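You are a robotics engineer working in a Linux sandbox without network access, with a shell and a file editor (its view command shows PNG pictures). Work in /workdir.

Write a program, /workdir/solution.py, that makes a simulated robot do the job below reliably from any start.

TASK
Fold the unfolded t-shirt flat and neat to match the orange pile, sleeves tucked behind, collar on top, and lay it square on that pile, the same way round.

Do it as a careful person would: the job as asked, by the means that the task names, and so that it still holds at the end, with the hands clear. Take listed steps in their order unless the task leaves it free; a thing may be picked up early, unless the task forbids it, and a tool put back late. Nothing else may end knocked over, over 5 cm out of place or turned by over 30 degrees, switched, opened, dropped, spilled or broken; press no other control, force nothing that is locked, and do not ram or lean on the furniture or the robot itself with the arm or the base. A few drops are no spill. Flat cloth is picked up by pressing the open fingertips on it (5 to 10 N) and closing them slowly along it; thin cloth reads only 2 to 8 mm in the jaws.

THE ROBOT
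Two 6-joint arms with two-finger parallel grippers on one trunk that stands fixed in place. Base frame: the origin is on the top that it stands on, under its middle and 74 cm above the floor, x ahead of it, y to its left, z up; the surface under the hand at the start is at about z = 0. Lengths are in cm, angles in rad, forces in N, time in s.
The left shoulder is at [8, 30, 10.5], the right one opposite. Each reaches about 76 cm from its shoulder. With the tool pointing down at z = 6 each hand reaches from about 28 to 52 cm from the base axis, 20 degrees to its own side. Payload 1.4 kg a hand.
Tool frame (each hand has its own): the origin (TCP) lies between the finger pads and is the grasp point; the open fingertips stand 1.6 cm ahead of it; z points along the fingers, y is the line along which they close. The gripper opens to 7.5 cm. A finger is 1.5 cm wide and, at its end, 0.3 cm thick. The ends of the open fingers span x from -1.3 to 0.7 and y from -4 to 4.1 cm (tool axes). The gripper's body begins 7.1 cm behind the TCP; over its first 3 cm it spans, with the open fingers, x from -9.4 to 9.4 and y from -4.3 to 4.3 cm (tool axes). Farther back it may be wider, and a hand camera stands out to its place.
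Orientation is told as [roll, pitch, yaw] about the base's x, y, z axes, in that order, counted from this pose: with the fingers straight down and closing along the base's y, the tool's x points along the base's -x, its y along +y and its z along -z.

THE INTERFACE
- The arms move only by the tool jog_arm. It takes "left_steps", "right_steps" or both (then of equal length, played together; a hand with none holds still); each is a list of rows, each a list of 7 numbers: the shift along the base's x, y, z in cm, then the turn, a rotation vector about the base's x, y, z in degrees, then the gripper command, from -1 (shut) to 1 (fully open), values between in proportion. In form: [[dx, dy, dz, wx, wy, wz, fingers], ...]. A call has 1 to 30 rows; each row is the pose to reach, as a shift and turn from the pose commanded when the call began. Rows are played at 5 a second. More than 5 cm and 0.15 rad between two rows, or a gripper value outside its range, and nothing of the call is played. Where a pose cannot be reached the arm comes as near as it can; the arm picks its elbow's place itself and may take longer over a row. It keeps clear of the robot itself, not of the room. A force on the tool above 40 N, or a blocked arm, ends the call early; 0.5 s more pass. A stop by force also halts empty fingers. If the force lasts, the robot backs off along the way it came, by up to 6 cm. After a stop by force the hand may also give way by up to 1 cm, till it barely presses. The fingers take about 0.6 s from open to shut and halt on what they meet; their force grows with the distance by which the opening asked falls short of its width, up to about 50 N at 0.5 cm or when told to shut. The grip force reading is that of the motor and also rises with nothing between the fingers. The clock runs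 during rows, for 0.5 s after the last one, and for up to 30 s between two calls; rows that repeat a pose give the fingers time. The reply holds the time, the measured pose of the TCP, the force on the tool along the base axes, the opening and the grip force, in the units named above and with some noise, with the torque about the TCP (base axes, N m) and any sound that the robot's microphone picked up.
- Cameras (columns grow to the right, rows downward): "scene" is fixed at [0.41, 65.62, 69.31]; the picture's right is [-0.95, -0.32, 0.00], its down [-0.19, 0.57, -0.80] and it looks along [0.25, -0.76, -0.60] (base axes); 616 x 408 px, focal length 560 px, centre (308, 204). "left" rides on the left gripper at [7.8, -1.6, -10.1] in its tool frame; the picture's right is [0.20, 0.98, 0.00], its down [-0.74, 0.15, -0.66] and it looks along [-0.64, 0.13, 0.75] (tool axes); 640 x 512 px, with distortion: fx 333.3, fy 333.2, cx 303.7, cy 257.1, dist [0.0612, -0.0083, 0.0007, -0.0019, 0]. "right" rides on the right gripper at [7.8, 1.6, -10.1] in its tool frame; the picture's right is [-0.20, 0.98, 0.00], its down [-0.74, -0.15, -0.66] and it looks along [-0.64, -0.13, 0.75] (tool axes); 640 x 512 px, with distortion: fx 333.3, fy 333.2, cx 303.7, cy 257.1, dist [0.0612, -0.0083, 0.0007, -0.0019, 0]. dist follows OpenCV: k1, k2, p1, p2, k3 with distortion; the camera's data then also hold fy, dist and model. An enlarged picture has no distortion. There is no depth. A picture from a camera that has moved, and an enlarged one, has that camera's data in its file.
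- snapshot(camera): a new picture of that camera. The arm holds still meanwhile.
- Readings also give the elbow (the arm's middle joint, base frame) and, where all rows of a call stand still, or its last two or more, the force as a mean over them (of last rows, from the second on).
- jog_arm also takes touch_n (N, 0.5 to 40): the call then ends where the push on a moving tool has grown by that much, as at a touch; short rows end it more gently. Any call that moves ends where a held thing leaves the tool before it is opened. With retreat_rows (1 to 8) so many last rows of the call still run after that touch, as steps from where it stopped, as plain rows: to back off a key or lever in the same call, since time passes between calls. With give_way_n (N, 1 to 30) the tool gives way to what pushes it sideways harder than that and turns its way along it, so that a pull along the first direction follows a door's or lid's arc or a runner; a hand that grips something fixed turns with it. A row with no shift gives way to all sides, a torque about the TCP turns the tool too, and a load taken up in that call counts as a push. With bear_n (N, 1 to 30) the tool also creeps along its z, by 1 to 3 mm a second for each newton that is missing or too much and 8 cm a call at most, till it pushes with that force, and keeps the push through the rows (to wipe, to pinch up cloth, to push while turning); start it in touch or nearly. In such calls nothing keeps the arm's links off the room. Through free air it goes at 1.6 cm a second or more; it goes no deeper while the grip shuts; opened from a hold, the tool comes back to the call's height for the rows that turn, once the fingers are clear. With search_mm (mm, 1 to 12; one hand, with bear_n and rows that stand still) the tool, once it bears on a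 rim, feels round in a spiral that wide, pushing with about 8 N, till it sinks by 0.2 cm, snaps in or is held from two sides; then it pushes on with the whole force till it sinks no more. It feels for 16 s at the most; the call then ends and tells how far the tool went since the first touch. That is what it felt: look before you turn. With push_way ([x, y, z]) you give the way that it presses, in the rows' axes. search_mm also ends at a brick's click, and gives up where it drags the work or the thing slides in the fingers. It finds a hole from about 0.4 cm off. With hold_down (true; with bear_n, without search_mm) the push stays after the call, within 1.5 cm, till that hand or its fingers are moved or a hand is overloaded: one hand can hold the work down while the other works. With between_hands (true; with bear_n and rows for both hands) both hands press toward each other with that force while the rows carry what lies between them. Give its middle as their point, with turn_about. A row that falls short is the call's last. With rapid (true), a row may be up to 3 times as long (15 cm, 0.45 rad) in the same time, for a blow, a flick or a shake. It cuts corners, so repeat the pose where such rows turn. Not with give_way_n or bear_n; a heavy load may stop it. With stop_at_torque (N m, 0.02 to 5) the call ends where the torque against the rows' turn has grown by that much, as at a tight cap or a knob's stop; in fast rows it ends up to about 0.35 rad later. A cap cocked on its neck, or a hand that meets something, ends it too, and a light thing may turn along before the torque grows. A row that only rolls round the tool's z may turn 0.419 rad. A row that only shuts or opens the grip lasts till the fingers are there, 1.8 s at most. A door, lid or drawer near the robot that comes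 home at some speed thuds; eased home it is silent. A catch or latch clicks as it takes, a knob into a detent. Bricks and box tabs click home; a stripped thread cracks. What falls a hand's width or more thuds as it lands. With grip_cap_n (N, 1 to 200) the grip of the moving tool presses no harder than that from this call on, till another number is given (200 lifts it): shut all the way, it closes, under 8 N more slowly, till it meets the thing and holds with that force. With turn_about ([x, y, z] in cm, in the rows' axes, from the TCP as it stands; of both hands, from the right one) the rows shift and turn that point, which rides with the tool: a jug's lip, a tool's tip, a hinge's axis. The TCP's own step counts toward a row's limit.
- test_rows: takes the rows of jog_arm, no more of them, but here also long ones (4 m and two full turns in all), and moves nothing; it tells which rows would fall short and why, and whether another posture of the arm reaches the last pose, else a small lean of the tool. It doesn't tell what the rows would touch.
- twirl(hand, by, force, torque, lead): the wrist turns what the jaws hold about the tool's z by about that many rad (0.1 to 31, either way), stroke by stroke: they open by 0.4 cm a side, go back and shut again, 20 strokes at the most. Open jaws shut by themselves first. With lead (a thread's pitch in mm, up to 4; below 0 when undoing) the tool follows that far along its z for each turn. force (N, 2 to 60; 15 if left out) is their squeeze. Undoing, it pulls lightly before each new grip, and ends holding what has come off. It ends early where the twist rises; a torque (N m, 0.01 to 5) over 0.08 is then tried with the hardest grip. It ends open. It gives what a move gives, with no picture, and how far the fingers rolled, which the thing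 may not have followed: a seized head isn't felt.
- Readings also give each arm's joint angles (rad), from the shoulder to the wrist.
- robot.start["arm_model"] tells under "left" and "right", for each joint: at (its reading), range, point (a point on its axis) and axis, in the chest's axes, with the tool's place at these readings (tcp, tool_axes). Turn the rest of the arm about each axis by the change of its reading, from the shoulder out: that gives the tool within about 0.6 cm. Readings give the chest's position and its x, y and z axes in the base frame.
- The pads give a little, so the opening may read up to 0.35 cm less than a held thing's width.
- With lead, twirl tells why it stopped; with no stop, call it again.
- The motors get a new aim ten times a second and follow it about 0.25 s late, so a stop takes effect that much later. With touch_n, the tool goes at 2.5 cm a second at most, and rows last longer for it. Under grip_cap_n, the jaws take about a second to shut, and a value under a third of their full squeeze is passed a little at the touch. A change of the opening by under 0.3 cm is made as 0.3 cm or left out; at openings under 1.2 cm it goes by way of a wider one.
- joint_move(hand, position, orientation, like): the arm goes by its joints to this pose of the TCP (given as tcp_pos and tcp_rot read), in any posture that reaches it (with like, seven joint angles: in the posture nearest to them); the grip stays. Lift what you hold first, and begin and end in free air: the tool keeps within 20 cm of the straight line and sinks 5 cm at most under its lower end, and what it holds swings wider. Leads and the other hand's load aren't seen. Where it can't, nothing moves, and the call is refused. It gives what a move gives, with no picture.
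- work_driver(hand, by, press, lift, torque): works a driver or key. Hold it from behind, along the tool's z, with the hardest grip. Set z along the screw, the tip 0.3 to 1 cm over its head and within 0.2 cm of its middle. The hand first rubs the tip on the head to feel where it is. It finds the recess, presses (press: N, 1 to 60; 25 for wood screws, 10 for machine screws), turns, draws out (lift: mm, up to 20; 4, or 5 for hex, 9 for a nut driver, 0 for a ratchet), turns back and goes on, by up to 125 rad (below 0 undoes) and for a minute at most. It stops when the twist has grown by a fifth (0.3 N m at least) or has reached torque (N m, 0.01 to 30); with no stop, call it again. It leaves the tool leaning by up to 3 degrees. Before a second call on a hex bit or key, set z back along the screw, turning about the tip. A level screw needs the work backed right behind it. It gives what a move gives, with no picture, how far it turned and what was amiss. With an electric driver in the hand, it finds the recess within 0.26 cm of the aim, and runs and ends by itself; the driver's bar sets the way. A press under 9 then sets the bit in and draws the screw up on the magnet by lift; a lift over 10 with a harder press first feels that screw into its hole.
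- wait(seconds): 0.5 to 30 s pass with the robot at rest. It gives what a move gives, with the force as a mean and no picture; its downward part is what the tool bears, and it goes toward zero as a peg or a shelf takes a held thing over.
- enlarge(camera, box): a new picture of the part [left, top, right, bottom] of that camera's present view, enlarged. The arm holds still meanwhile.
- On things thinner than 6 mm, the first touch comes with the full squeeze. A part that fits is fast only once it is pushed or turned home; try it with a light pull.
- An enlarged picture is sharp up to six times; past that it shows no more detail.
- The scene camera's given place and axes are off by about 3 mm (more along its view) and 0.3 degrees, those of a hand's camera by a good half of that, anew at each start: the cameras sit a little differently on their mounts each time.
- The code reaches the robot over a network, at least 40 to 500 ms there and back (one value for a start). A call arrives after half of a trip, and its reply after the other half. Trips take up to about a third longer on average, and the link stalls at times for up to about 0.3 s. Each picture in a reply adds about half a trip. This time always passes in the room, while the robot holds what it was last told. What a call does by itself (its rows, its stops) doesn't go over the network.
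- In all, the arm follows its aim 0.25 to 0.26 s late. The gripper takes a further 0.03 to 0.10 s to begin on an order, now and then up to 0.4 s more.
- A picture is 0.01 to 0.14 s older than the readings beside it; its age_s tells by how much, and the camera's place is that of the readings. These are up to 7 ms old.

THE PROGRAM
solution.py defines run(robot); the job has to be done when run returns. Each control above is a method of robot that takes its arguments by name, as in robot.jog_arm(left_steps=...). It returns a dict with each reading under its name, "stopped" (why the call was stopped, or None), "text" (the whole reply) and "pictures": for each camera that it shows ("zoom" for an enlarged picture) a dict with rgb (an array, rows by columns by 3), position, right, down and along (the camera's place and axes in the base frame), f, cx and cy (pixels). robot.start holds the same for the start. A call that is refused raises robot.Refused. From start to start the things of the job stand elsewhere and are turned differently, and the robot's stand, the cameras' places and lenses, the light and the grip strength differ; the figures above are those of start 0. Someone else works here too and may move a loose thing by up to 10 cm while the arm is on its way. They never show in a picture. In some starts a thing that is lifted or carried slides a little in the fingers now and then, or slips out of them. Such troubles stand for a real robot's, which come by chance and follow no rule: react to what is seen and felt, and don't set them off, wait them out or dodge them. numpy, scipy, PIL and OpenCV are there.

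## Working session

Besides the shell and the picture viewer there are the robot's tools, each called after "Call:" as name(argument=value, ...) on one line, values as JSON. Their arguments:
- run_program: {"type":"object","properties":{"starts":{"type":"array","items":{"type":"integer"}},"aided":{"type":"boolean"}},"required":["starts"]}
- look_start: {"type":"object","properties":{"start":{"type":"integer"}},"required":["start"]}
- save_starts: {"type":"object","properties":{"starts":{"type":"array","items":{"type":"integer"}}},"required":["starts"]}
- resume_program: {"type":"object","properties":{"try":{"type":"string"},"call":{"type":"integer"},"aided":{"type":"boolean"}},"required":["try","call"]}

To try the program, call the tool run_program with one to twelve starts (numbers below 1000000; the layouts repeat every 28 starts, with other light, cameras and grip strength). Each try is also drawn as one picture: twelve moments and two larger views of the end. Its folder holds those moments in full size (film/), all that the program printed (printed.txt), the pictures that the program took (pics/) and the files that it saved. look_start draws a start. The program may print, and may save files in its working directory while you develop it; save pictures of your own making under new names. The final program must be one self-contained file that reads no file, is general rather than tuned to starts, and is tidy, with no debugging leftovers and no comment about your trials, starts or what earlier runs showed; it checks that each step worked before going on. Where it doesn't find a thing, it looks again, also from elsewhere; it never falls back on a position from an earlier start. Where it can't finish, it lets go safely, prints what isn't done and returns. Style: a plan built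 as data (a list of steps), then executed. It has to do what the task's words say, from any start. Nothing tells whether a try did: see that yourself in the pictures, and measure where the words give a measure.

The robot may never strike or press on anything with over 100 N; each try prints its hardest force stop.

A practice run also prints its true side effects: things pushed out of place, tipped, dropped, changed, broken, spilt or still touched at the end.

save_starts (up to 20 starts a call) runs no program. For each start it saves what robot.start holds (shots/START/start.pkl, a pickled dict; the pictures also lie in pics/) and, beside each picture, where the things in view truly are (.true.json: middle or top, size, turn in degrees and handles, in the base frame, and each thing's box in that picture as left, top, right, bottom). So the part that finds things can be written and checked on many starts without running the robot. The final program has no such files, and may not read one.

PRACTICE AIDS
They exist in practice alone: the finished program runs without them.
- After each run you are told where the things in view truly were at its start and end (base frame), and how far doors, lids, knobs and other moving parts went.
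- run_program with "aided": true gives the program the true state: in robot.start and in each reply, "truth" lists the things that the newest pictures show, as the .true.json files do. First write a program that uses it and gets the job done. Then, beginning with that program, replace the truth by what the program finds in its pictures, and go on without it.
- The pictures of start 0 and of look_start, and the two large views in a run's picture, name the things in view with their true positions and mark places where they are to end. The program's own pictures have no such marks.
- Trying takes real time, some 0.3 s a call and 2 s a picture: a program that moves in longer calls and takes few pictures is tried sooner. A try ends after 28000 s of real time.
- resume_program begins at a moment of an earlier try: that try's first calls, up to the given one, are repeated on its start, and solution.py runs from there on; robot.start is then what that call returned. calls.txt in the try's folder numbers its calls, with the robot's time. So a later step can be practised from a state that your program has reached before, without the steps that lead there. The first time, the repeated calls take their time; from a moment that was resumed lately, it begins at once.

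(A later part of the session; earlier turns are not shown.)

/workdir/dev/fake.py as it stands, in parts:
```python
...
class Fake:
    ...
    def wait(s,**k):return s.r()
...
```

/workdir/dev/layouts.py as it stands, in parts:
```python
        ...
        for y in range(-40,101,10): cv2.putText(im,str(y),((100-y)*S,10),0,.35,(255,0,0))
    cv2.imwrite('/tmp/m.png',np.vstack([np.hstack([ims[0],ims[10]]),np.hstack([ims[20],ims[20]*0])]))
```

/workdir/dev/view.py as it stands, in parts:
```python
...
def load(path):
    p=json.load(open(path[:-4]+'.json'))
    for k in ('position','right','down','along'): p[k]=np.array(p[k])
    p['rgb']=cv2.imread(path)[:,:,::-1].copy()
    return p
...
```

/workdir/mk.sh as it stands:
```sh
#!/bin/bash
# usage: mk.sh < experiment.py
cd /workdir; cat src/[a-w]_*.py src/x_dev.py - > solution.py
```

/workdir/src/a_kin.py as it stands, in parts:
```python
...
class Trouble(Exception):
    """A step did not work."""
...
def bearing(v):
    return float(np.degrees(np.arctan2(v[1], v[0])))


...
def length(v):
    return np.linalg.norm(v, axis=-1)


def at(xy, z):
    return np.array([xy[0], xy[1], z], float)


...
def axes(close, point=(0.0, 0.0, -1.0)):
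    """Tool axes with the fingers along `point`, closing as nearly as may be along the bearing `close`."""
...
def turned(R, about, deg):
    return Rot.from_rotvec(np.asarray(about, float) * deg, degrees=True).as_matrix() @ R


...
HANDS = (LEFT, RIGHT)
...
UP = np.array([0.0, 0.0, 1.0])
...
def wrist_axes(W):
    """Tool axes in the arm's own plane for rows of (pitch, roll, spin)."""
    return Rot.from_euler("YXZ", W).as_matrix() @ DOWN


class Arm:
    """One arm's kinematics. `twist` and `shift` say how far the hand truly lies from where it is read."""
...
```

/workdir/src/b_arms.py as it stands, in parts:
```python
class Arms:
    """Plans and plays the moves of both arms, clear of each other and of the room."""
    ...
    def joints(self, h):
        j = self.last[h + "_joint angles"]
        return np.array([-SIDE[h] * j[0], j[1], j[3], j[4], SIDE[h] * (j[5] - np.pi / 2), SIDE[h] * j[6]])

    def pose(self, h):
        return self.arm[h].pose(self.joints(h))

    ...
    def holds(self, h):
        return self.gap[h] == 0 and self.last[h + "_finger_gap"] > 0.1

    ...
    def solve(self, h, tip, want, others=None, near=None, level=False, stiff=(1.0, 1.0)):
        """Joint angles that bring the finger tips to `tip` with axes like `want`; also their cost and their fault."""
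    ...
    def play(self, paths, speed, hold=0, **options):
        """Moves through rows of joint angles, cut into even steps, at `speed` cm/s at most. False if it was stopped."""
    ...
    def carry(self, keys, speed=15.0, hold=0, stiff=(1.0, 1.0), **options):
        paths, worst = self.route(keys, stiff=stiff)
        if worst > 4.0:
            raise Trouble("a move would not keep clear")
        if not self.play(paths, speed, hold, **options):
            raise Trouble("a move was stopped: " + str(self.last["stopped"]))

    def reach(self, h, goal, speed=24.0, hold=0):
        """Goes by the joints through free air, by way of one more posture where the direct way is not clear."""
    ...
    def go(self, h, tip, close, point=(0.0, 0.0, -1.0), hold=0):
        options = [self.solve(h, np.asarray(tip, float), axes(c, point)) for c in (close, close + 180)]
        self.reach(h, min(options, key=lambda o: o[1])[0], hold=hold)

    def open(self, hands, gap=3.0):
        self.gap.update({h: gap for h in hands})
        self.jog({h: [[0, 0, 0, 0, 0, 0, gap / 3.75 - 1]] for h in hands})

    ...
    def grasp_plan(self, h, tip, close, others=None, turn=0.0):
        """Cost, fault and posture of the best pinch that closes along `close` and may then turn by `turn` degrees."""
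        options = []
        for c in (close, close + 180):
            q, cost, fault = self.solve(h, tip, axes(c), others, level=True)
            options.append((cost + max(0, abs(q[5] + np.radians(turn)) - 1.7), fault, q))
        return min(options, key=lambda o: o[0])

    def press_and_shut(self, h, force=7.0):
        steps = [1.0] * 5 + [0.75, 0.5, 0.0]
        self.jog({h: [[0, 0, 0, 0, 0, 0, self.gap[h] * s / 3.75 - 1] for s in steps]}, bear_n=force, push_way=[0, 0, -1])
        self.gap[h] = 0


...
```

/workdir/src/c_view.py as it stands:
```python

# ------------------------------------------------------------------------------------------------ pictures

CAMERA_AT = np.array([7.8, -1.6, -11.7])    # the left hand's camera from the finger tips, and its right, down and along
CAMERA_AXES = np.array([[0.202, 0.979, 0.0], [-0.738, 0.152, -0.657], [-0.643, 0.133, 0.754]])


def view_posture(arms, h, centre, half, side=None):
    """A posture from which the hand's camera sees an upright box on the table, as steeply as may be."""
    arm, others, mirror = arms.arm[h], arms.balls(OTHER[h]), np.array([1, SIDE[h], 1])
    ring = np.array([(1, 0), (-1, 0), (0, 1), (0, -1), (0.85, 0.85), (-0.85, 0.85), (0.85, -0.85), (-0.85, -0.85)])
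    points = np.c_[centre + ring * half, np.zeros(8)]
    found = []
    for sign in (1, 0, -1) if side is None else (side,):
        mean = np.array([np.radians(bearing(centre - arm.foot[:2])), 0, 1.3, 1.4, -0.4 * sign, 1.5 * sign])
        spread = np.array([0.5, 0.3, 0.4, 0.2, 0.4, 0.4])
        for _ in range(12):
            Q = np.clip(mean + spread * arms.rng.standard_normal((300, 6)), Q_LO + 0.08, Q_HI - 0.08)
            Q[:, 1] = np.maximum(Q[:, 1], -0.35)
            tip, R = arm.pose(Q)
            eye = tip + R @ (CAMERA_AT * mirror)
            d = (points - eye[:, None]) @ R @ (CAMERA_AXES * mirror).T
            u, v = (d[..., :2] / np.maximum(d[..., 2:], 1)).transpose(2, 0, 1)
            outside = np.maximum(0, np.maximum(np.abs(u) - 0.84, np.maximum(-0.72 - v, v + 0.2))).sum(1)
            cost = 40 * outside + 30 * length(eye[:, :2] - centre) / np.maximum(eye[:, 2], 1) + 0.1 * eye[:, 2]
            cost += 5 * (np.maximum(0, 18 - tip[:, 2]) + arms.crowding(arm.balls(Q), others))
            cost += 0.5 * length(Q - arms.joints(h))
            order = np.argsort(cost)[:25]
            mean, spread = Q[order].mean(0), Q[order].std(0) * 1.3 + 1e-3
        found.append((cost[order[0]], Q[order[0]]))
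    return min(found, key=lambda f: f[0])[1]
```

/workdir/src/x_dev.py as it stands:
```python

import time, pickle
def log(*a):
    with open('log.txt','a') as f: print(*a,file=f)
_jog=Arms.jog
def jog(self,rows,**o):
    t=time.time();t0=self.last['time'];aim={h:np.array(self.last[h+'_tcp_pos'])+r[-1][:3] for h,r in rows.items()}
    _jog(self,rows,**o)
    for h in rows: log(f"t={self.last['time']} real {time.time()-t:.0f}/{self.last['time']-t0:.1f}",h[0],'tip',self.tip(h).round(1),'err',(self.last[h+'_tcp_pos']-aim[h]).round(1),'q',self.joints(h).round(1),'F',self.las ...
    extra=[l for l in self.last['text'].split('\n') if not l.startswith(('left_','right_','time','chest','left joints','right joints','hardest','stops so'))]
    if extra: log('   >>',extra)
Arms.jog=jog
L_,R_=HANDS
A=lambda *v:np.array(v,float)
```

```bash
cd /workdir; cat > dev/sv.py <<'E'
import pickle,cv2,numpy as np
def survey(s,run='037'):
    L=pickle.load(open(f'/workdir/runs/{run}_start{s}/survey.pkl','rb'))
    for e in L: e['pic']['rgb']=cv2.imdecode(e['pic'].pop('png'),1)
    return L
def sheet(ims,cols,w,out='/tmp/m.png',rgb=True,labels=None):
    h=max(int(i.shape[0]*w/i.shape[1]) for i in ims)
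    rows=(len(ims)+cols-1)//cols;M=np.zeros((rows*h,cols*w,3),np.uint8)
    for k,i in enumerate(ims):
        if i.ndim==2: i=np.dstack([i]*3)
        r=cv2.resize(np.ascontiguousarray(i),(w,int(i.shape[0]*w/i.shape[1])),interpolation=cv2.INTER_AREA)
        if rgb: r=np.ascontiguousarray(r[:,:,::-1])
        cv2.putText(r,str(labels[k] if labels else k),(2,14),0,.5,(0,255,255))
        M[k//cols*h:k//cols*h+r.shape[0],k%cols*w:k%cols*w+w]=r
    cv2.imwrite(out,M)
E
python3 - <<'E'
import sys;sys.path.insert(0,'dev')
from sv import *
L=survey(0);print(len(L),[ (e['kind'],e['pic']['rgb'].shape) for e in L]);print({k:v for k,v in L[3]['pic'].items() if k!='rgb'});print({k:v for k,v in L[6]['pic'].items() if k!='rgb'})
sheet([e['pic']['rgb'] for e in L],6,320)
E
```

```text
29 [('scene', (408, 616, 3)), ('left', (512, 640, 3)), ('right', (512, 640, 3)), ('left', (512, 640, 3)), ('left', (512, 640, 3)), ('scene', (408, 616, 3)), ('zoom', (408, 616, 3)), ('zoom', (408, 616, 3)), ('zoom', (408, 616, 3)), ('zoom', (408, 616, 3)), ('right', (512, 640, 3)), ('right', (512, 640, 3)), ('right', (512, 640, 3)), ('right', (512, 640, 3)), ('right', (512, 640, 3)), ('left', (512, 640, 3)), ('scene', (408, 616, 3)), ('zoom', (408, 616, 3)), ('zoom', (408, 616, 3)), ('zoom', (408, 616, 3)), ('zoom', (408, 616, 3)), ('left', (512, 640, 3)), ('left', (512, 640, 3)), ('left', (512, 640, 3)), ('left', (512, 640, 3)), ('left', (512, 640, 3)), ('left', (512, 640, 3)), ('left', (512, 640, 3)), ('scene', (408, 616, 3))]
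{'position': array([28.16, 47.89, 49.73]), 'right': array([ 0.075 , -0.9747, -0.2108]), 'down': array([-0.997 , -0.069 , -0.0359]), 'along': array([ 0.0204,  0.2128, -0.9769]), 'f': 333.3, 'cx': 303.7, 'cy': 257.1, 'fy': 333.2, 'dist': array([ 0.0612, -0.0083,  0.0007, -0.0019,  0.    ]), 'model': 'radial', 'age_s': 0.046}
{'position': array([ 0.41, 65.62, 69.31]), 'right': array([-0.949 , -0.3154,  0.    ]), 'down': array([-0.1904,  0.5728, -0.7973]), 'along': array([ 0.2515, -0.7566, -0.6036]), 'f': 1121.0, 'cx': 616.0, 'cy': 408.0, 'age_s': 0.03}
```

View /tmp/m.png

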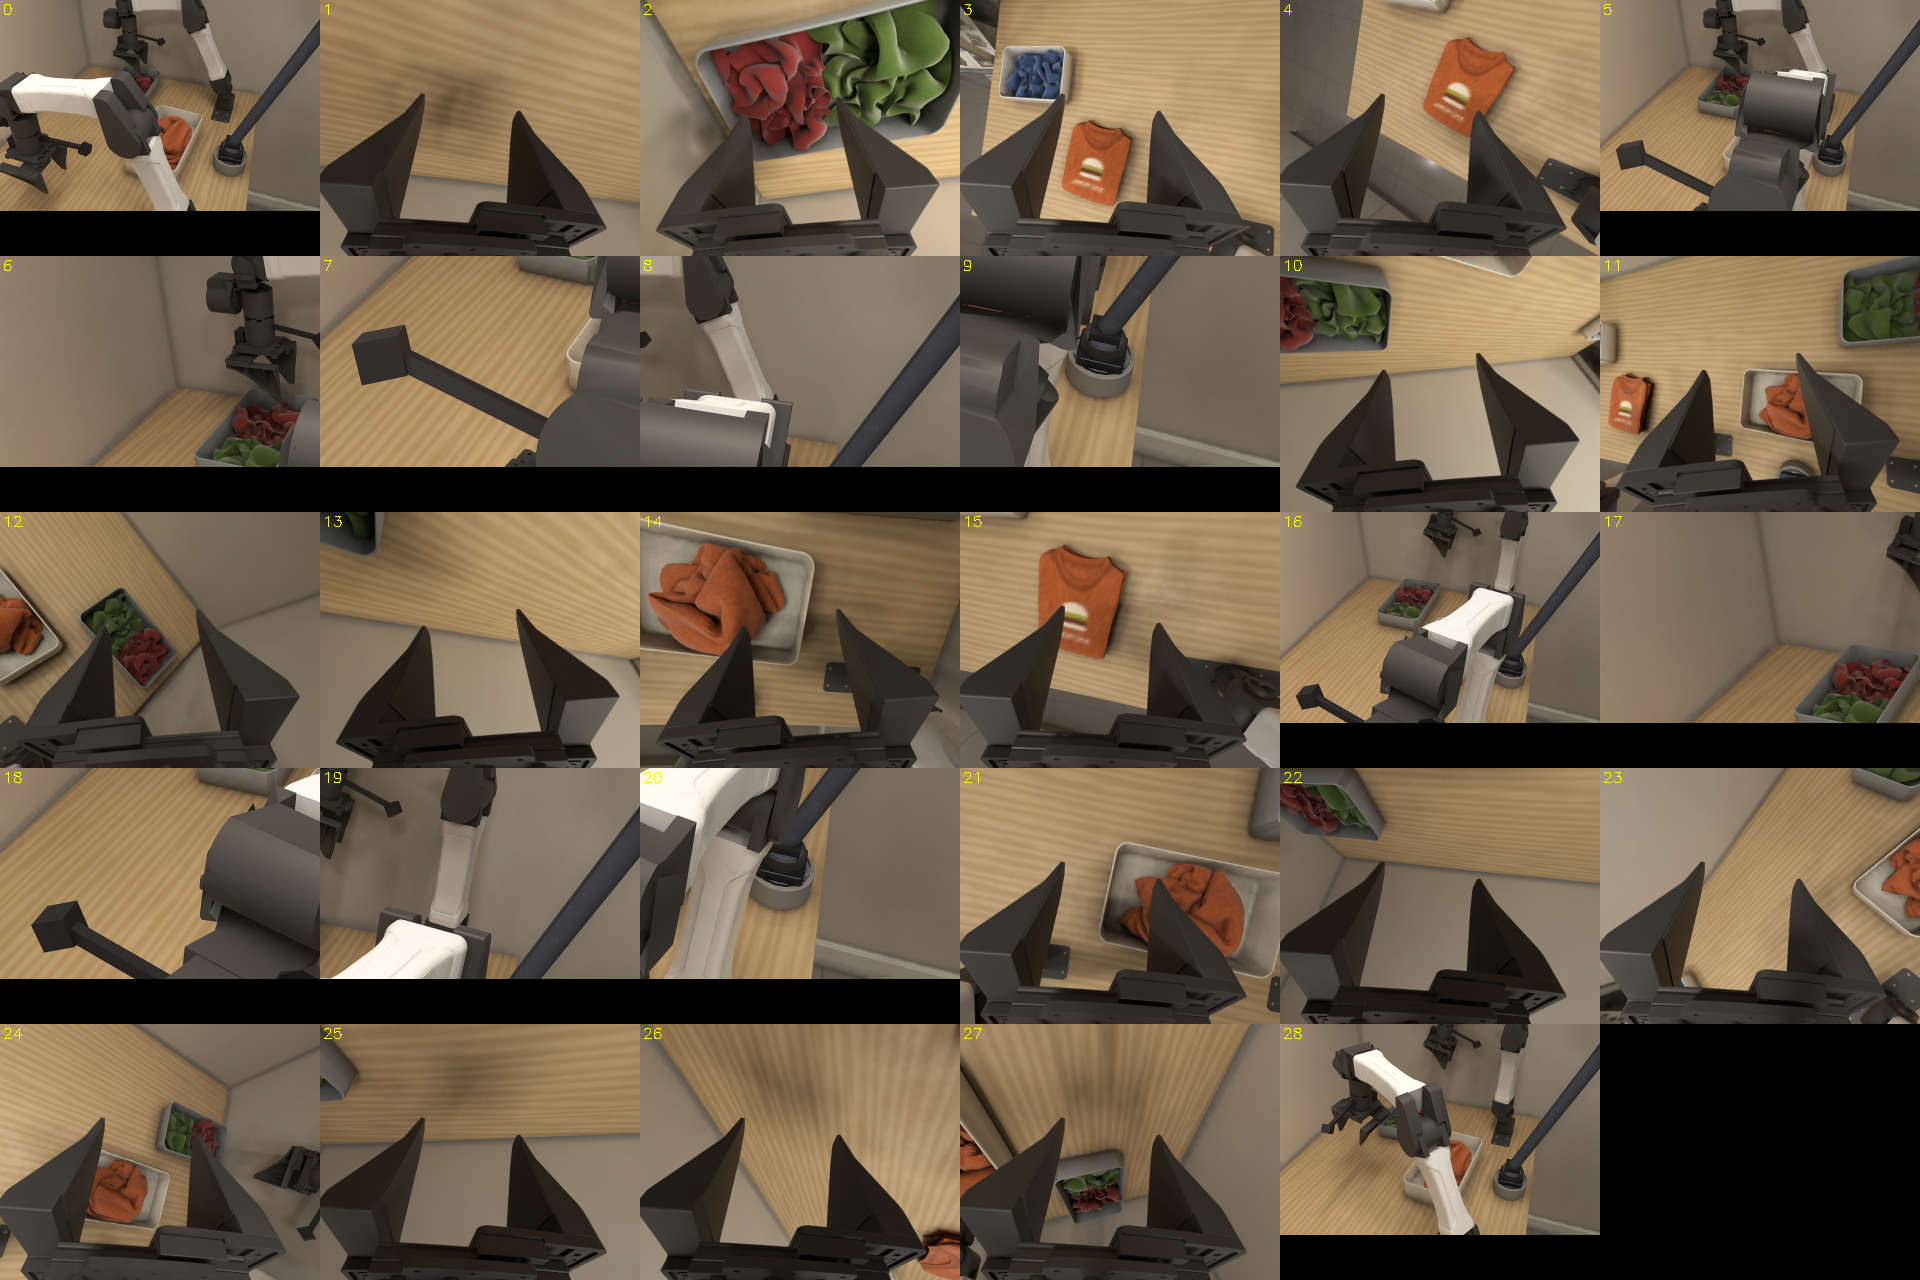

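```bash
cd /workdir; python3 - <<'E'
import sys;sys.path.insert(0,'dev')
from sv import *
ims=[];lab=[]
for s in range(12):
    L=survey(s)
    for name,idx in (('s',(5,16,28)),('l',(3,4,15,21,24)),('r',(11,12,14))):
        H=np.zeros((200,200))
        for i in idx:
            f=cv2.GaussianBlur(L[i]['pic']['rgb'],(0,0),1).astype(float)+2
            ok=f[...,0]>60
            a=np.log(f[...,0]/f[...,1])[ok];b=np.log(f[...,1]/f[...,2])[ok]
            H+=np.histogram2d(b,a,200,[[-.4,1.2],[-.4,1.2]])[0]
        im=cv2.applyColorMap(np.uint8(np.clip(np.log1p(H)*28,0,255))[::-1],cv2.COLORMAP_TURBO)
        for v in (0,.4,.8):
            p=int((v+.4)/1.6*200);im[:,p]=im[:,p]//2+60;im[199-p]=im[199-p]//2+60
        ims.append(im);lab.append(f'{s}{name}')
sheet(ims,9,200,rgb=False,labels=lab)
E
```

```text
(no output)
```

View /tmp/m.png

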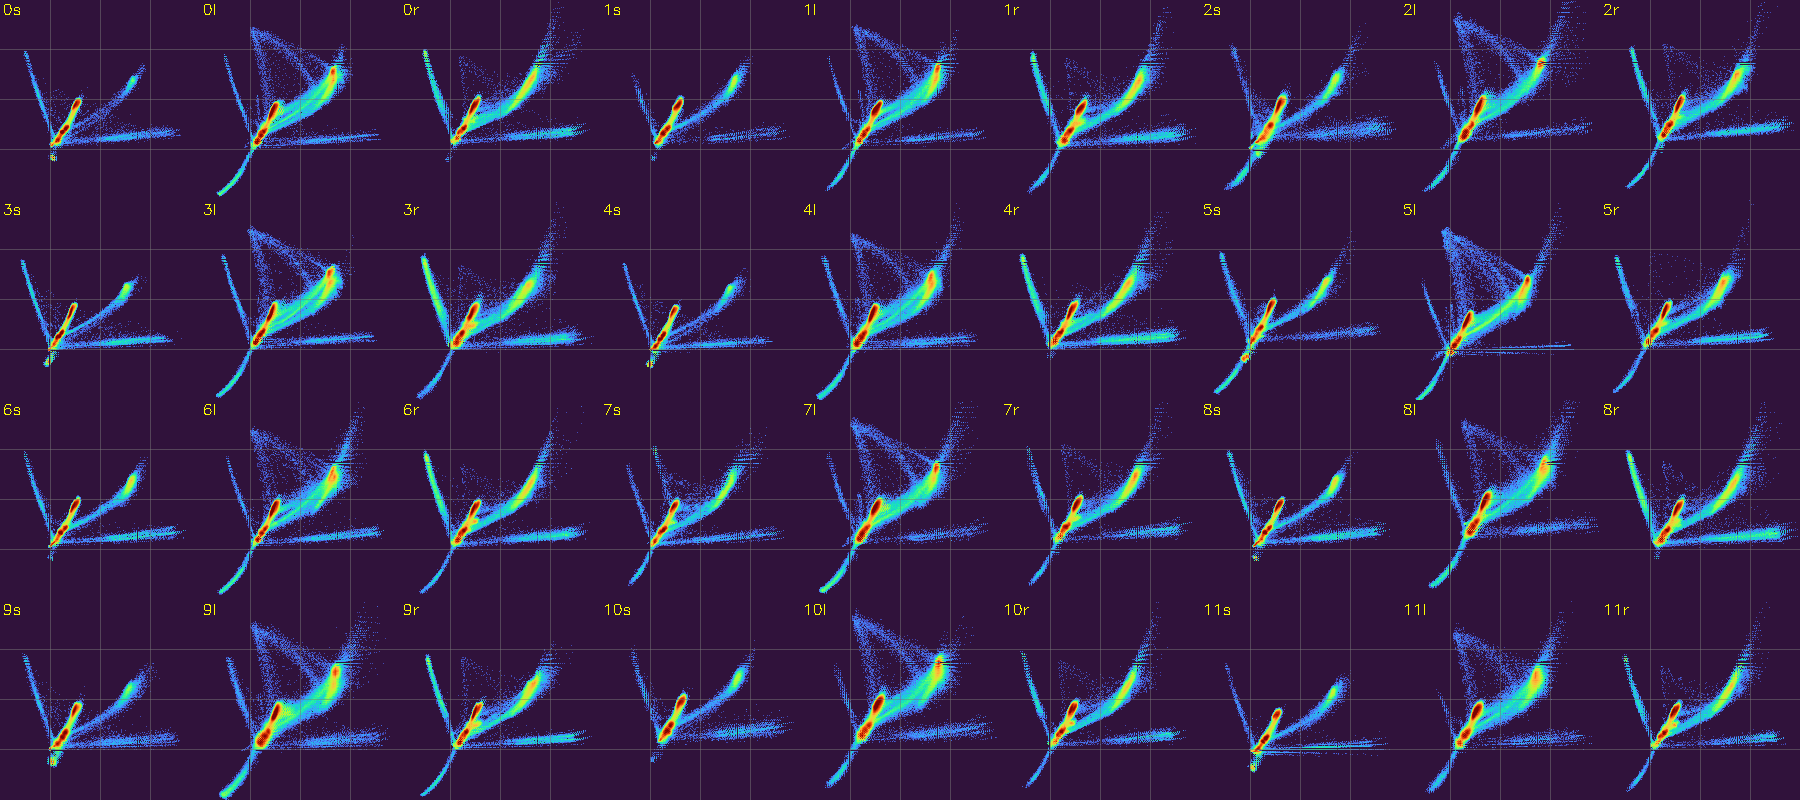

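```bash
cd /workdir; python3 - <<'E'
s=open('src/c_view.py').read()
head,rest=s.split('def view_posture',1)
new='''

# ------------------------------------------------------------------------------------------------ pictures

CAMERA_AT = np.array([7.8, -1.6, -11.7])    # the left hand's camera from the finger tips, and its right, down and along
CAMERA_AXES = np.array([[0.202, 0.979, 0.0], [-0.738, 0.152, -0.657], [-0.643, 0.133, 0.754]])
CELL, MAP_LO, MAP_SHAPE = 0.2, np.array([-8.0, -66.0]), (410, 850)
GRID = MAP_LO + CELL * np.stack(np.indices(MAP_SHAPE), -1)


def sample(image, xy, order=1):
    """Values of a map of the table at places in cm."""
    return map_coordinates(image, np.moveaxis((xy - MAP_LO) / CELL, -1, 0), order=order, mode="nearest")


def blur(image, cm):
    return cv2.GaussianBlur(image.astype(np.float32), (0, 0), cm / CELL)


def depth(mask):
    """How far each cell lies inside the mask, in cm."""
    return cv2.distanceTransform(mask.astype(np.uint8), cv2.DIST_L2, 5) * CELL


def grown(mask, cm):
    return depth(~mask) <= cm if cm > 0 else depth(mask) > -cm


def blobs(mask, least):
    """The connected parts of a mask with at least that many square cm, largest first."""
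    _, labels, stats, _ = cv2.connectedComponentsWithStats(mask.astype(np.uint8))
    order = 1 + np.argsort(-stats[1:, 4])
    return [labels == i for i in order if stats[i, 4] * CELL ** 2 >= least]


class Picture:
    """A picture, its colours sorted into table, orange cloth and the rest, and the place of its camera."""

    def __init__(self, data, arm=None, q=None):
        self.data, self.arm, self.q = data, arm, q
        self.eye, self.axes = np.array(data["position"]), np.array([data[k] for k in ("right", "down", "along")])
        self.rgb = cv2.GaussianBlur(data["rgb"].astype(np.float32), (0, 0), 0.8) + 2
        red, yellow = (np.log(self.rgb[..., i] / self.rgb[..., i + 1]) for i in (0, 1))
        light = self.rgb[..., 0]
        woody = (np.abs(red - 0.22) < 0.14) & (np.abs(yellow - 0.37) < 0.13) & (light > 70)
        hue = [np.median(c[woody]) for c in (red, yellow, light)] if woody.sum() > 3000 else (0.22, 0.36, 160.0)
        self.wood = (np.abs(red - hue[0]) < 0.09) & (np.abs(yellow - hue[1] - 0.03) < 0.12) & (light > 0.5 * hue[2])
        self.orange = np.clip(0.5 + (red - hue[0] - 0.2) / 0.4, 0, 1) * (yellow > 0.12 + 0.3 * red) * (light > 35)
        self.dark = (light < 0.5 * hue[2]) & (self.orange < 0.5)
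        self.light = np.log(self.rgb.mean(2))
        if arm:
            self.place(np.r_[arm.twist, arm.shift])

    def placings(self, errors):
        """The camera's place and axes for rows of (twist, shift) of the hand that carries it."""
        tip, R = self.arm.pose(self.q, true=False)
        plane = Rot.from_euler("z", self.q[0]).as_matrix()
        turn = plane @ wrist_axes(np.r_[self.q[1:4].sum() - np.pi, self.q[4:]] + errors[:, :3]) @ R.T
        read = np.array([self.data[k] for k in ("right", "down", "along")])
        return tip + errors[:, 3:] @ plane.T + turn @ (self.data["position"] - tip), read @ turn.transpose(0, 2, 1)

    def place(self, error):
        self.error = error
        self.eye, self.axes = (a[0] for a in self.placings(error[None]))

    def pixels(self, points):
        d = (points - self.eye).astype(np.float32) @ self.axes.T.astype(np.float32)
        x, y = (d[..., i] / np.maximum(d[..., 2], 1e-2) for i in (0, 1))
        k1, k2, p1, p2, _ = map(float, self.data.get("dist", np.zeros(5)))
        r = np.minimum(x * x + y * y, 3)
        s = 1 + r * (k1 + k2 * r)
        u = self.data["cx"] + self.data["f"] * (x * s + 2 * p1 * x * y + p2 * (r + 2 * x * x))
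        v = self.data["cy"] + self.data.get("fy", self.data["f"]) * (y * s + 2 * p2 * x * y + p1 * (r + 2 * y * y))
        return np.where(r < 3, u, -9).astype(np.float32), np.where(r < 3, v, -9).astype(np.float32)

    def from_above(self, *layers, z=0.0):
        """The layers as maps of the level plane at height z."""
        u, v = self.pixels(np.dstack([GRID, np.full(MAP_SHAPE, z)]))
        return [cv2.remap(layer.astype(np.float32), u, v, cv2.INTER_LINEAR) for layer in layers]

    def grain(self):
        """The grain of the wood as a map, and where it shows."""
        light, wood = self.from_above(self.light, self.wood)
        wood = grown(wood > 0.9, -0.6) & (length(GRID - self.eye[:2]) < 2.6 * self.eye[2])
        fine, broad = (blur(light * wood, cm) / (blur(wood, cm) + 1e-6) for cm in (0.2, 0.9))
        wood = grown(wood, -0.5)
        return np.clip(fine - broad, -0.06, 0.06) * wood, wood


class Grain:
    """A map of the table's grain. Laying a hand's pictures onto it tells where that hand truly is."""

    def __init__(self):
        self.total, self.count = np.zeros(MAP_SHAPE, np.float32), np.zeros(MAP_SHAPE, np.float32)
        self.rng = np.random.default_rng(1)

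    def add(self, picture):
        grain, wood = picture.grain()
        self.total += grain
        self.count += wood

    def fit(self, pictures, around, spread, tries):
        """The error of the hand, within `spread` of `around`, that lays the pictures best; also how well."""
        known = (self.count > 0).astype(np.float32)
        mean, near, spots = self.total / np.maximum(self.count, 1), depth(self.count == 0) < 2, []
        for p in pictures:
            grain, wood = p.grain()
            i, j = np.nonzero(wood & near)
            if len(i) > 1500:
                k = self.rng.choice(len(i), min(len(i) // 4, 8000 // len(pictures)))
                spots.append((p, (np.c_[GRID[i[k], j[k]], 0 * k] - p.eye) @ p.axes.T, grain[i[k], j[k]]))
        if not spots:
            return around, 0.0

        def compare(errors, n=None, order=1):
            places, seen = [], []
            for p, rays, grain in spots:
                eye, axes_ = p.placings(errors)
                d = rays[:n] @ axes_
                places.append(eye[:, None, :2] - d[..., :2] * eye[:, None, 2:] / np.minimum(d[..., 2:], -1))
                seen.append(grain[:n])
            places = np.concatenate(places, 1)
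            return sample(mean, places, order), np.concatenate(seen) * sample(known, places, order)

        def likeness(errors, n=None, order=1):
            a, b = compare(errors, n, order)
            return (a * b).sum(1) / np.sqrt((a * a).sum(1) * (b * b).sum(1) + 1e-4 * a.shape[1] * 0.002)

        def misfit(x):
            return np.r_[np.subtract(*compare(around + x[None] * spread))[0] / 0.06, x]

        guesses = np.r_[np.zeros((1, 6)), self.rng.standard_normal((tries, 6))]
        rough = np.concatenate([likeness(around + g * spread, 900 // len(spots), 0)
                                for g in np.array_split(guesses, 1 + tries // 500)])
        fits = [least_squares(misfit, g, max_nfev=14).x for g in guesses[np.argsort(-rough)[:1 + tries // 600]]]
        errors = around + np.array(fits) * spread
        scores = likeness(errors)
        return errors[np.argmax(scores)], float(scores.max())


HAND_ERROR = np.array([0.05, 0.04, 0.04, 0.5, 0.3, 0.3])          # how far a hand may lie from its reading
POSTURE_ERROR = np.array([0.012, 0.012, 0.012, 0.25, 0.25, 0.25])  # how much of that changes with the posture


'''
open('src/c_view.py','w').write(new+'def view_posture'+rest)
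E
cat > dev/lib.py <<'E'
import sys,glob;sys.path.insert(0,'/workdir/dev')
from sv import *
exec(''.join(open(f).read() for f in sorted(glob.glob('/workdir/src/[a-w]_*.py'))))
def show(im,box=None):
    im=im[::-1,::-1]
    if box is not None:
        x0,x1,y0,y1=box;H,W=MAP_SHAPE
        im=im[H-int((x1-MAP_LO[0])/CELL):H-int((x0-MAP_LO[0])/CELL),W-int((y1-MAP_LO[1])/CELL):W-int((y0-MAP_LO[1])/CELL)]
    return np.ascontiguousarray(np.clip(im,0,255).astype(np.uint8))
def px(P): return np.int32(np.round(((np.asarray(P)-MAP_LO)/CELL)[...,::-1]))
E
cat > /tmp/c1.py <<'E'
import sys;sys.path.insert(0,'/workdir/dev')
from lib import *
import time
np.set_printoptions(suppress=True,linewidth=200)
U=np.r_[[57.3]*3,1,1,1]
for s in map(int,sys.argv[1:]):
    L=survey(s);arm={h:Arm(h) for h in HANDS};G=Grain();t=time.time()
    for e in L:
        if e['kind'] in('scene','zoom'): G.add(Picture(e['pic']))
    P={h:[Picture(e['pic'],arm[h],e['q'][h]) for e in L if e['kind']==h] for h in HANDS}
    print('start',s,'scene wood',(G.count>0).sum()*.04,time.time()-t)
    for h in HANDS:
        x,sc=G.fit(P[h],np.zeros(6),HAND_ERROR,6000);print(h,(x*U).round(2),round(sc,2),round(time.time()-t,1))
        for p in P[h]:
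            p.place(x);y,sc=G.fit([p],x,POSTURE_ERROR,300);print('     ',p.q.round(1),((y-x)*U).round(1),round(sc,2))
E
python3 /tmp/c1.py 0 2
```

```text
start 0 scene wood 2935.52 1.0456550121307373
left [-2.8   1.31  0.28 -0.67  0.4   0.5 ] 0.53 5.1
      [-0.   0.4  1.3  1.4 -0.   0. ] [ 0.5 -0.7  0.6  0.3  0.   0.1] 0.87
      [ 1.1 -0.2  1.3  1.4 -0.5  2. ] [ 0.7 -0.7 -0.2 -0.5  0.3  0.2] 0.93
      [ 1.5 -0.3  1.4  1.5 -0.4  1.7] [0. 0. 0. 0. 0. 0.] 0.0
      [ 1.3 -0.3  1.7  1.4 -0.3  1.7] [0. 0. 0. 0. 0. 0.] 0.0
      [-1.3 -0.4  2.   1.4  0.6 -2. ] [-0.6  0.6  0.3  0.  -0.5 -0.1] 0.59
      [-0.6 -0.2  1.4  1.4 -0.   0.2] [-0.9 -0.3  0.7  0.2 -0.3 -0. ] 0.95
      [ 0.1 -0.3  1.2  1.5 -0.4  2. ] [ 0.2 -0.8  0.7 -0.  -0.1  0.3] 0.94
      [-1.2 -0.3  1.4  1.4  0.7 -2. ] [-0.4 -0.2  0.6  0.4 -0.3  0.2] 0.49
      [-0.4  0.7  0.7  1.5  0.   0. ] [-0.4 -0.5  0.6 -0.4 -0.1  0.2] 0.95
      [-0.3  0.5  0.9  1.5 -0.   1.3] [-0.2 -0.8  0.7 -0.   0.3 -0.3] 0.94
      [-0.5  0.6  0.9  1.5 -0.  -1.3] [ 0.  -0.7  1.  -0.2  0.1  0. ] 0.91
right [ 2.73  3.09  0.45  0.48 -0.69 -0.78] 0.45 10.7
      [ 0.   0.4  1.3  1.4  0.  -0. ] [-0.  -0.5  1.1 -0.3 -0.3 -0.2] 0.8
      [ 0.6 -0.1  1.3  1.4  0.1 -0.2] [-0.1 -1.   1.3 -0.  -0.   0.1] 0.53
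      [ 1.4 -0.   1.1  1.4 -0.7  2. ] [ 1.  -0.6  0.4  0.1 -0.  -0.6] 0.84
      [-0.3 -0.3  1.3  1.4  0.6 -1.9] [-0.2 -0.4  0.4 -0.4  0.3  0.4] 0.95
      [0.6 0.7 0.6 1.4 0.  0. ] [ 0.4 -1.5  0.8  0.2  0.3  0.1] 0.54
      [ 1.4 -0.4  2.   1.4 -0.4  2. ] [-0.  -0.5 -0.5  0.   0.2 -0.2] 0.87
start 2 scene wood 5322.68 1.0596351623535156
left [-0.22  1.79 -1.39 -0.41  0.15  0.28] 0.79 5.7
      [-0.   0.4  1.3  1.4 -0.   0. ] [-0.3 -0.3 -0.  -0.  -0.1  0.1] 0.93
      [ 1.1 -0.2  1.3  1.4 -0.6  2. ] [ 0.1 -0.2  0.4 -0.2  0.1  0.1] 0.96
      [ 1.5 -0.3  1.4  1.5 -0.3  1.7] [ 0.6  0.   0.1 -0.2 -0.  -0.1] 0.96
      [ 1.3 -0.3  1.7  1.4 -0.3  1.7] [-0.1  0.2 -0.3  0.  -0.2 -0.3] 0.94
      [-1.3 -0.4  2.   1.4  0.6 -2. ] [ 0.   0.2 -0.1  0.2 -0.1  0.4] 0.92
      [-0.6 -0.2  1.4  1.4 -0.   0.2] [-0.2 -0.4 -0.5 -0.3 -0.2  0.3] 0.97
      [ 0.1 -0.3  1.2  1.5 -0.4  2. ] [-0.1 -0.7  0.2 -0.2 -0.4 -0.2] 0.97
      [-1.2 -0.2  1.4  1.5  0.7 -2. ] [-0.5  0.  -0.7  0.1 -0.4  0.3] 0.92
      [-0.4  0.7  0.7  1.5  0.   0. ] [-0.2  0.4  0.  -0.  -0.3 -0.1] 0.96
      [-0.3  0.5  0.9  1.5 -0.   1.4] [ 0.1 -0.2 -0.1 -0.1  0.  -0.1] 0.93
      [-0.5  0.5  0.9  1.5 -0.  -1.3] [-0.5  0.3 -0.  -0.2  0.6  0.1] 0.92
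right [ 1.75 -2.75  4.17  0.21 -0.32  0.15] 0.58 11.9
      [ 0.   0.4  1.3  1.4  0.  -0. ] [-1.3  0.1  0.3 -0.3 -0.3  0.1] 0.93
      [ 0.6 -0.2  1.3  1.4  0.1 -0.2] [-0.6  0.5  0.1 -0.6 -0.4  0.3] 0.94
      [ 1.4 -0.   1.2  1.4 -0.7  2. ] [-0.2  0.   0.2  0.   0.4  0.5] 0.89
      [-0.3 -0.3  1.2  1.5  0.6 -1.9] [-0.   0.2  0.2  0.1 -0.1 -0.4] 0.97
      [0.6 0.7 0.6 1.4 0.  0. ] [-0.3  0.4  0.2 -0.2  0.2  0. ] 0.94
      [ 1.4 -0.4  2.   1.4 -0.4  2. ] [-0.7  0.2  0.4 -0.1 -0.5  0.2] 0.92
```

```bash
cd /workdir; cat > /tmp/c1.py <<'E'
import sys;sys.path.insert(0,'/workdir/dev')
from lib import *
import time
np.set_printoptions(suppress=True,linewidth=200)
U=np.r_[[57.3]*3,1,1,1];OUT={}
for s in map(int,sys.argv[1:]):
    L=survey(s);arm={h:Arm(h) for h in HANDS};G=Grain();t=time.time()
    for e in L:
        if e['kind'] in('scene','zoom'): G.add(Picture(e['pic']))
    P={h:[Picture(e['pic'],arm[h],e['q'][h]) for e in L if e['kind']==h] for h in HANDS}
    for h in HANDS:
        x,sc=G.fit(P[h],np.zeros(6),HAND_ERROR,6000);x0=x
        for it in range(3):
            F=[]
            for p in P[h]:
                p.place(x);F.append(G.fit([p],x,POSTURE_ERROR*(1.5 if it==0 else 1),500))
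            good=np.array([y for y,c in F if c>.75])
            x=good.mean(0) if len(good) else x
        print(s,h,(x0*U).round(1),round(sc,2),'->',(x*U).round(1),'sd',(good.std(0)*U).round(1),[round(c,2) for y,c in F],round(time.time()-t),flush=True)
        OUT[s,h]=(x,[(p.q,y,c) for p,(y,c) in zip(P[h],F)])
pickle.dump(OUT,open(f'/tmp/cal{sys.argv[1]}.pkl','wb'))
E
export OMP_NUM_THREADS=1; python3 /tmp/c1.py 0 1 2 3 4 5 > /tmp/o1 & python3 /tmp/c1.py 6 7 8 9 10 11 > /tmp/o2; wait; cat /tmp/o1 /tmp/o2
```

```text
0 left [-2.8  1.3  0.3 -0.7  0.4  0.5] 0.53 -> [-3.5  0.9  0.8 -0.9  0.6  0.4] sd [0.4 0.1 0.1 0.3 0.3 0.2] [0.91, 0.96, 0.0, 0.0, 0.6, 0.96, 0.97, 0.52, 0.96, 0.95, 0.92] 12
0 right [ 3.3  2.5  0.5  0.9 -0.4 -0.8] 0.41 -> [ 2.6  2.4  1.4  0.1  0.  -1.3] sd [0.6 0.7 0.6 0.2 0.4 0.3] [0.86, 0.76, 0.94, 0.94, 0.94, 0.93] 20
1 left [-1.  -1.9  1.7  0.1 -0.   0.4] 0.56 -> [-0.8 -2.1  1.9  0.1 -0.1  0. ] sd [0.5 0.5 0.3 0.2 0.4 0.4] [0.92, 0.97, 0.0, 0.96, 0.9, 0.94, 0.95, 0.94, 0.97, 0.95, 0.94] 12
1 right [ 1.9 -1.  -0.8  0.4  0.7  0. ] 0.52 -> [ 1.8 -1.6 -0.3  0.7  0.3 -0.7] sd [0.2 0.5 0.5 0.2 0.1 0.2] [0.92, 0.95, 0.95, 0.95, 0.97, 0.54] 20
2 left [-0.2  1.8 -1.4 -0.4  0.1  0.3] 0.79 -> [-0.4  1.7 -1.6 -0.4 -0.1  0.3] sd [0.5 0.4 0.3 0.1 0.2 0.2] [0.93, 0.96, 0.97, 0.95, 0.91, 0.97, 0.96, 0.96, 0.96, 0.94, 0.93] 13
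2 right [ 1.5 -2.6  4.1 -0.  -0.4  0.2] 0.62 -> [ 0.6 -3.   4.6 -0.2 -0.2  0.1] sd [0.4 0.4 0.2 0.1 0.1 0.2] [0.94, 0.96, 0.96, 0.95, 0.97, 0.93] 21
3 left [-4.1  2.5 -0.9  0.3 -0.6  0.2] 0.47 -> [-3.1  2.5 -1.4  0.3 -0.3  0.5] sd [0.5 0.6 0.4 0.3 0.4 0.3] [0.92, 0.96, 0.88, 0.93, 0.91, 0.95, 0.95, 0.98, 0.97, 0.96, 0.92] 10
3 right [ 1.9 -1.5 -5.3 -0.8 -0.6 -0.4] 0.44 -> [ 1.6 -1.1 -5.5 -0.4 -0.9 -0.2] sd [0.7 0.3 0.2 0.3 0.3 0.2] [0.94, 0.91, 0.94, 0.88, 0.96, 0.89] 15
4 left [-2.5  2.4 -1.5 -0.6  0.3  0.8] 0.52 -> [-3.   0.9 -1.4 -0.9 -0.   0.9] sd [0.5 0.7 0.4 0.2 0.4 0.3] [0.89, 0.93, 0.0, 0.0, 0.83, 0.92, 0.92, 0.86, 0.94, 0.93, 0.95] 10
4 right [ 5.7 -1.2  0.2 -0.3 -0.5 -0.2] 0.45 -> [ 5.5 -0.3  0.6 -0.8 -0.4 -1.2] sd [0.7 0.2 0.5 0.3 0.3 0.3] [0.88, 0.95, 0.86, 0.9, 0.95, 0.92] 18
5 left [-0.6  1.6 -0.2  0.4  0.3  0.7] 0.7 -> [-1.4  1.5 -0.1  0.1  0.1  0.6] sd [0.5 0.4 0.3 0.2 0.3 0.3] [0.91, 0.97, 0.88, 0.9, 0.93, 0.97, 0.96, 0.96, 0.96, 0.96, 0.94] 13
5 right [ 0.4  0.3  0.   0.6 -0.5 -0.1] 0.85 -> [ 0.4 -0.4 -0.5  0.2 -0.4 -0.2] sd [0.5 0.4 0.3 0.2 0.1 0.1] [0.97, 0.96, 0.96, 0.99, 0.98, 0.92] 22
6 left [ 3.4  0.3 -0.3  0.3 -0.5 -0.2] 0.67 -> [ 2.7  1.2 -0.6  0.1 -0.5 -0.4] sd [0.3 0.3 0.3 0.2 0.4 0.3] [0.89, 0.95, 0.0, 0.95, 0.58, 0.96, 0.97, 0.98, 0.97, 0.94, 0.93] 13
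6 right [-2.5  1.8 -2.1 -0.   0.7  0.1] 0.71 -> [-2.1  0.9 -2.2 -0.2  1.   0.2] sd [0.6 0.4 0.3 0.2 0.2 0.3] [0.97, 0.98, 0.97, 0.9, 0.98, 0.92] 21
7 left [-1.4  1.4 -1.1 -0.7  0.9  0. ] 0.56 -> [-1.9  1.  -1.1 -1.   0.6  0. ] sd [0.3 0.6 0.2 0.2 0.3 0.2] [0.88, 0.89, 0.81, 0.88, 0.46, 0.94, 0.93, 0.52, 0.94, 0.87, 0.89] 13
7 right [ 1.4  0.6  2.4 -0.3 -0.  -0.3] 0.61 -> [ 1.3  0.1  3.  -0.6  0.1 -0.2] sd [0.3 0.3 0.4 0.2 0.1 0.3] [0.94, 0.96, 0.92, 0.95, 0.94, 0.94] 21
8 left [ 0.8 -2.2  5.6 -0.4 -0.5 -0.1] 0.57 -> [ 0.6 -1.2  6.5 -0.7 -0.3 -0.2] sd [0.4 0.5 0.4 0.3 0.3 0.3] [0.91, 0.88, 0.0, 0.94, 0.88, 0.95, 0.95, 0.91, 0.96, 0.93, 0.91] 12
8 right [ 2.3 -0.3  1.8 -0.8  0.8 -0.3] 0.41 -> [ 3.  -2.   2.  -0.4  0.4 -0.9] sd [0.3 0.6 0.2 0.2 0.3 0.3] [0.94, 0.97, 0.97, 0.94, 0.98, 0.91] 20
9 left [ 0.1  1.5  0.9 -0.   0.2 -0.1] 0.87 -> [ 0.1  1.8  1.1  0.1  0.  -0.2] sd [0.3 0.4 0.2 0.3 0.1 0.1] [0.9, 0.96, 0.0, 0.0, 0.94, 0.94, 0.95, 0.95, 0.95, 0.92, 0.93] 11
9 right [ 2.5  0.4 -1.5  0.1  0.5 -0.2] 0.54 -> [ 2.7 -0.7 -1.4  0.3 -0.1 -0.7] sd [0.5 0.6 0.1 0.2 0.4 0.2] [0.95, 0.95, 0.95, 0.96, 0.97, 0.81] 18
10 left [ 1.6 -1.1  2.4 -0.  -0.3  0. ] 0.8 -> [ 1.1 -0.8  2.5 -0.1 -0.2 -0.2] sd [0.3 0.4 0.3 0.3 0.2 0.3] [0.92, 0.96, 0.95, 0.96, 0.88, 0.91, 0.93, 0.93, 0.95, 0.93, 0.9] 9
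10 right [-0.9  1.6 -2.4 -0.   0.6  0.6] 0.59 -> [-1.4  1.2 -2.2 -0.4  0.8  0.8] sd [0.2 0.2 0.3 0.3 0.2 0.2] [0.96, 0.92, 0.95, 0.93, 0.97, 0.92] 14
11 left [-2.8  2.4 -2.  -0.2  0.1  0.7] 0.64 -> [-2.3  2.2 -1.8 -0.1  0.2  1. ] sd [0.4 0.2 0.2 0.1 0.4 0.4] [0.91, 0.94, 0.0, 0.0, 0.89, 0.91, 0.92, 0.89, 0.91, 0.93, 0.93] 10
11 right [-0.3  0.9 -2.  -0.   1.   0.1] 0.59 -> [ 0.1 -0.5 -2.4 -0.2  0.7  0.2] sd [0.5 0.9 0.6 0.2 0.2 0.2] [0.93, 0.95, 0.94, 0.94, 0.95, 0.86] 17
```

```bash
cd /workdir; cat > /tmp/c2.py <<'E'
import sys;sys.path.insert(0,'/workdir/dev')
from lib import *
np.set_printoptions(suppress=True,linewidth=200)
U=np.r_[[57.3]*3,1,1,1]
L=pickle.load(open('runs/012_start27/log.pkl','rb'));G=Grain();arm={h:Arm(h) for h in HANDS}
for e in L[:5]: G.add(Picture(e['pic']))
class D: pass
for h in HANDS:
    P=[]
    for e in L[5:]:
        if e['hand']==h: d=D();d.last=e['last'];P.append(Picture(e['pic'],arm[h],Arms.joints(d,h)))
    x,sc=G.fit(P,np.zeros(6),HAND_ERROR,6000)
    for it in range(3):
        F=[]
        for p in P: p.place(x);F.append(G.fit([p],x,POSTURE_ERROR,500))
        good=np.array([y for y,c in F if c>.75]);x=good.mean(0)
    print(h,x.round(4).tolist(),(x*U).round(1),(good.std(0)*U).round(1),len(good),len(P))
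E
python3 /tmp/c2.py; sed -n 150,160p runs/034_start27/calls.txt | cut -c1-150; ls runs/034_start27/pics | tail -5
```

```text
left [-0.0984, 0.0075, 0.0357, -0.9811, -0.7126, 0.4358] [-5.6  0.4  2.  -1.  -0.7  0.4] [0.2 0.3 0.4 0.3 0.2 0.3] 9 15
right [0.0514, -0.0281, 0.0107, -0.6237, 0.1369, -1.0893] [ 2.9 -1.6  0.6 -0.6  0.1 -1.1] [0.3 0.2 0.3 0.2 0.2 0.1] 10 10
150 253.9 s jog_arm
151 253.9 s snapshot
152 254.9 s jog_arm
153 256.1 s jog_arm
154 259.1 s jog_arm
155 259.2 s enlarge
156 259.3 s snapshot
190_left.png
194_zoom.json
194_zoom.png
195_scene.json
195_scene.png
```

```bash
cd /workdir; python3 - <<'E'
s=open('src/b_arms.py').read()
s=s.replace('''    def press_and_shut(self, h, force=7.0):''','''    def hover(self, h, q, gap, height=7.0):
        """Brings the open hand down from above to the posture q."""
        tip, R = self.arm[h].pose(q)
        self.gap[h] = gap
        self.reach(h, self.solve(h, tip + UP * height, R, near=q)[0])
        self.play({h: [q]}, 12.0, hold=1)

    def pinch(self, h, xy, close, gap=3.5, z=0.0, turn=0.0):
        """Pinches cloth that lies at xy, pressing on it as the fingers shut."""
        for wider in (0.0, 0.8, 1.6):
            _, fault, q = self.grasp_plan(h, at(xy, z + 1.2), close, turn=turn)
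            if fault > 1.5:
                raise Trouble("the place to pinch is out of reach")
            self.hover(h, q, gap + wider, 3.0 if wider else 7.0)
            self.press_and_shut(h)
            if self.holds(h):
                return
        raise Trouble("the pinch caught nothing")

    def press_and_shut(self, h, force=7.0):''')
open('src/b_arms.py','w').write(s)
E
cat >> src/x_dev.py <<'E'
CAL27={'left':[-0.0984, 0.0075, 0.0357, -0.9811, -0.7126, 0.4358],'right':[0.0514, -0.0281, 0.0107, -0.6237, 0.1369, -1.0893]}
def resumed(robot,cal=CAL27):
    a=Arms(robot);a.last=robot.wait(seconds=0.5)
    a.gap={h:(0 if a.last[h+'_finger_gap']<1.2 else a.last[h+'_finger_gap']) for h in HANDS}
    for h in HANDS: a.arm[h].twist,a.arm[h].shift=np.array(cal[h][:3]),np.array(cal[h][3:])
    return a
def truth(a,c='scene'):
    r=a.robot.snapshot(camera=c)
    for t in r.get('truth',[]):
        if t['name']=='orange t-shirt':
            log('   shirt',{k:t[k] for k in ('own_corners','neck','lies_open','top_z')});return t
def zoom(a,box=(290,0,470,170)): a.robot.enlarge(camera='scene',box=list(box))
NTOP=[0]
def overhead(a,c,half=(16,20),h=L_):
    a.gap[h]=7.5;a.reach(h,view_posture(a,h,A(*c),A(*half)),hold=2)
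    p=Picture(a.robot.snapshot(camera=h)['pictures'][h],a.arm[h],a.joints(h))
    im=p.from_above(p.data['rgb'],z=.5)[0];NTOP[0]+=1
    cv2.imwrite(f'top{NTOP[0]}.png',im[::-1,::-1,::-1][:,100:600])
E
./mk.sh <<'E'
def flip(a,h,p,t,tilt=40,hgt=.55,gap=3.0,z=0,zend=1.5):
    p,t=A(*p),A(*t);d=t-p;u=d/np.linalg.norm(d)
    a.pinch(h,p,bearing(d),gap=gap,z=z)
    p0,R=a.pose(h);truth(a,h);z0=z+.5
    ax=A(-u[1],u[0],0);r=np.linalg.norm(d)/2
    keys=[]
    for s in np.linspace(0,1,7)[1:]:
        c=(1-np.cos(np.pi*s))/2
        keys.append({h:(at(p+d*c,z0+(zend-z0)*c+hgt*r*np.sin(np.pi*s)),turned(R,ax,tilt*c))})
    for i in (0,2,4):
        a.carry(keys[i:i+2],speed=10);zoom(a)
    truth(a,h)
    a.open([h],gap+.5)
    a.carry([{h:(a.tip(h)+at(u*1,2),a.pose(h)[1])},{h:(a.tip(h)+at(u*0,8),a.pose(h)[1])}])
def run(robot):
    a=resumed(robot)
    overhead(a,(36,27))
    flip(a,L_,[22.5,27.6],[61,24.5],tilt=0,hgt=.5,gap=3.5,zend=3)
    overhead(a,(52,25))
    a.go(L_,[30,62,22],140,(.3,.4,-.8));zoom(a);truth(a)
E
```

```text
(no output)
```

Call:
resume_program(try="034_start27", call=156, aided=true)

```text
start 27: the program ran to its end; ended at 299 s after 23 calls; force stops 0; side effects: none; picture: runs/038_start27/film.png
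truly, at the start (base frame, cm): orange t-shirt middle [20.2, -8.1, 3.9], its own corners (two of the hem, then the upper outer ends) [[21.4, -2.8, 0.5], [22.0, -9.3, 0.6], [23.6, -16.1, 0.5], [15.0, -2.1, 0.5]], the middle of its top edge [21.6, -13.5, 4.5], 17% lying open; red napkin middle [43.3, -31.1, 2.0], its own corners [[35.5, -36.4, 2.3], [51.3, -37.0, 0.7], [51.2, -24.7, 0.5], [35.8, -24.8, 1.0]], 24% lying open; napkin tub middle [43.3, -24.5, 3.0], turned -90.0 degrees; green napkin middle [43.4, -17.8, 2.0], its own corners [[36.3, -26.6, 0.6], [50.9, -25.8, 0.6], [51.2, -12.2, 0.7], [35.4, -12.8, 0.5]], 27% lying open; laundry tub middle [20.6, -8.0, 3.5], turned -81.0 degrees
truly, at the end (base frame, cm): orange t-shirt middle [53.5, 24.3, 1.9], its own corners (two of the hem, then the upper outer ends) [[61.1, 28.4, 1.3], [59.4, 20.8, 1.1], [58.4, 24.6, 0.5], [55.6, 24.2, 0.5]], the middle of its top edge [61.6, 24.2, 0.9], 25% lying open; green napkin middle [43.4, -17.8, 2.0], its own corners [[36.3, -26.6, 0.6], [50.9, -25.8, 0.6], [51.2, -12.2, 0.7], [35.4, -12.8, 0.5]], 27% lying open; folded orange t-shirt middle [19.0, 69.3, 3.1], turned -87.0 degrees; napkin tub middle [43.3, -24.5, 3.0], turned -90.0 degrees; folded orange t-shirt middle [20.1, 69.8, 1.0], turned -90.0 degrees; red napkin middle [43.3, -31.1, 2.0], its own corners [[35.5, -36.4, 2.3], [51.3, -37.0, 0.7], [51.2, -24.7, 0.5], [35.8, -24.8, 1.0]], 24% lying open; laundry tub middle [20.6, -8.0, 3.5], turned -81.0 degrees; towel tub middle [43.3, 87.5, 3.0], turned -90.0 degrees; blue tea towel middle [43.7, 87.7, 2.0], its own corners [[51.2, 78.5, 1.2], [47.4, 98.1, 0.5], [35.8, 97.5, 2.2], [35.4, 78.4, 4.4]], 25% lying open
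[ WARN:0@4.359] global loadsave.cpp:1063 imwrite_ Unsupported depth image for selected encoder is fallbacked to CV_8U.
```

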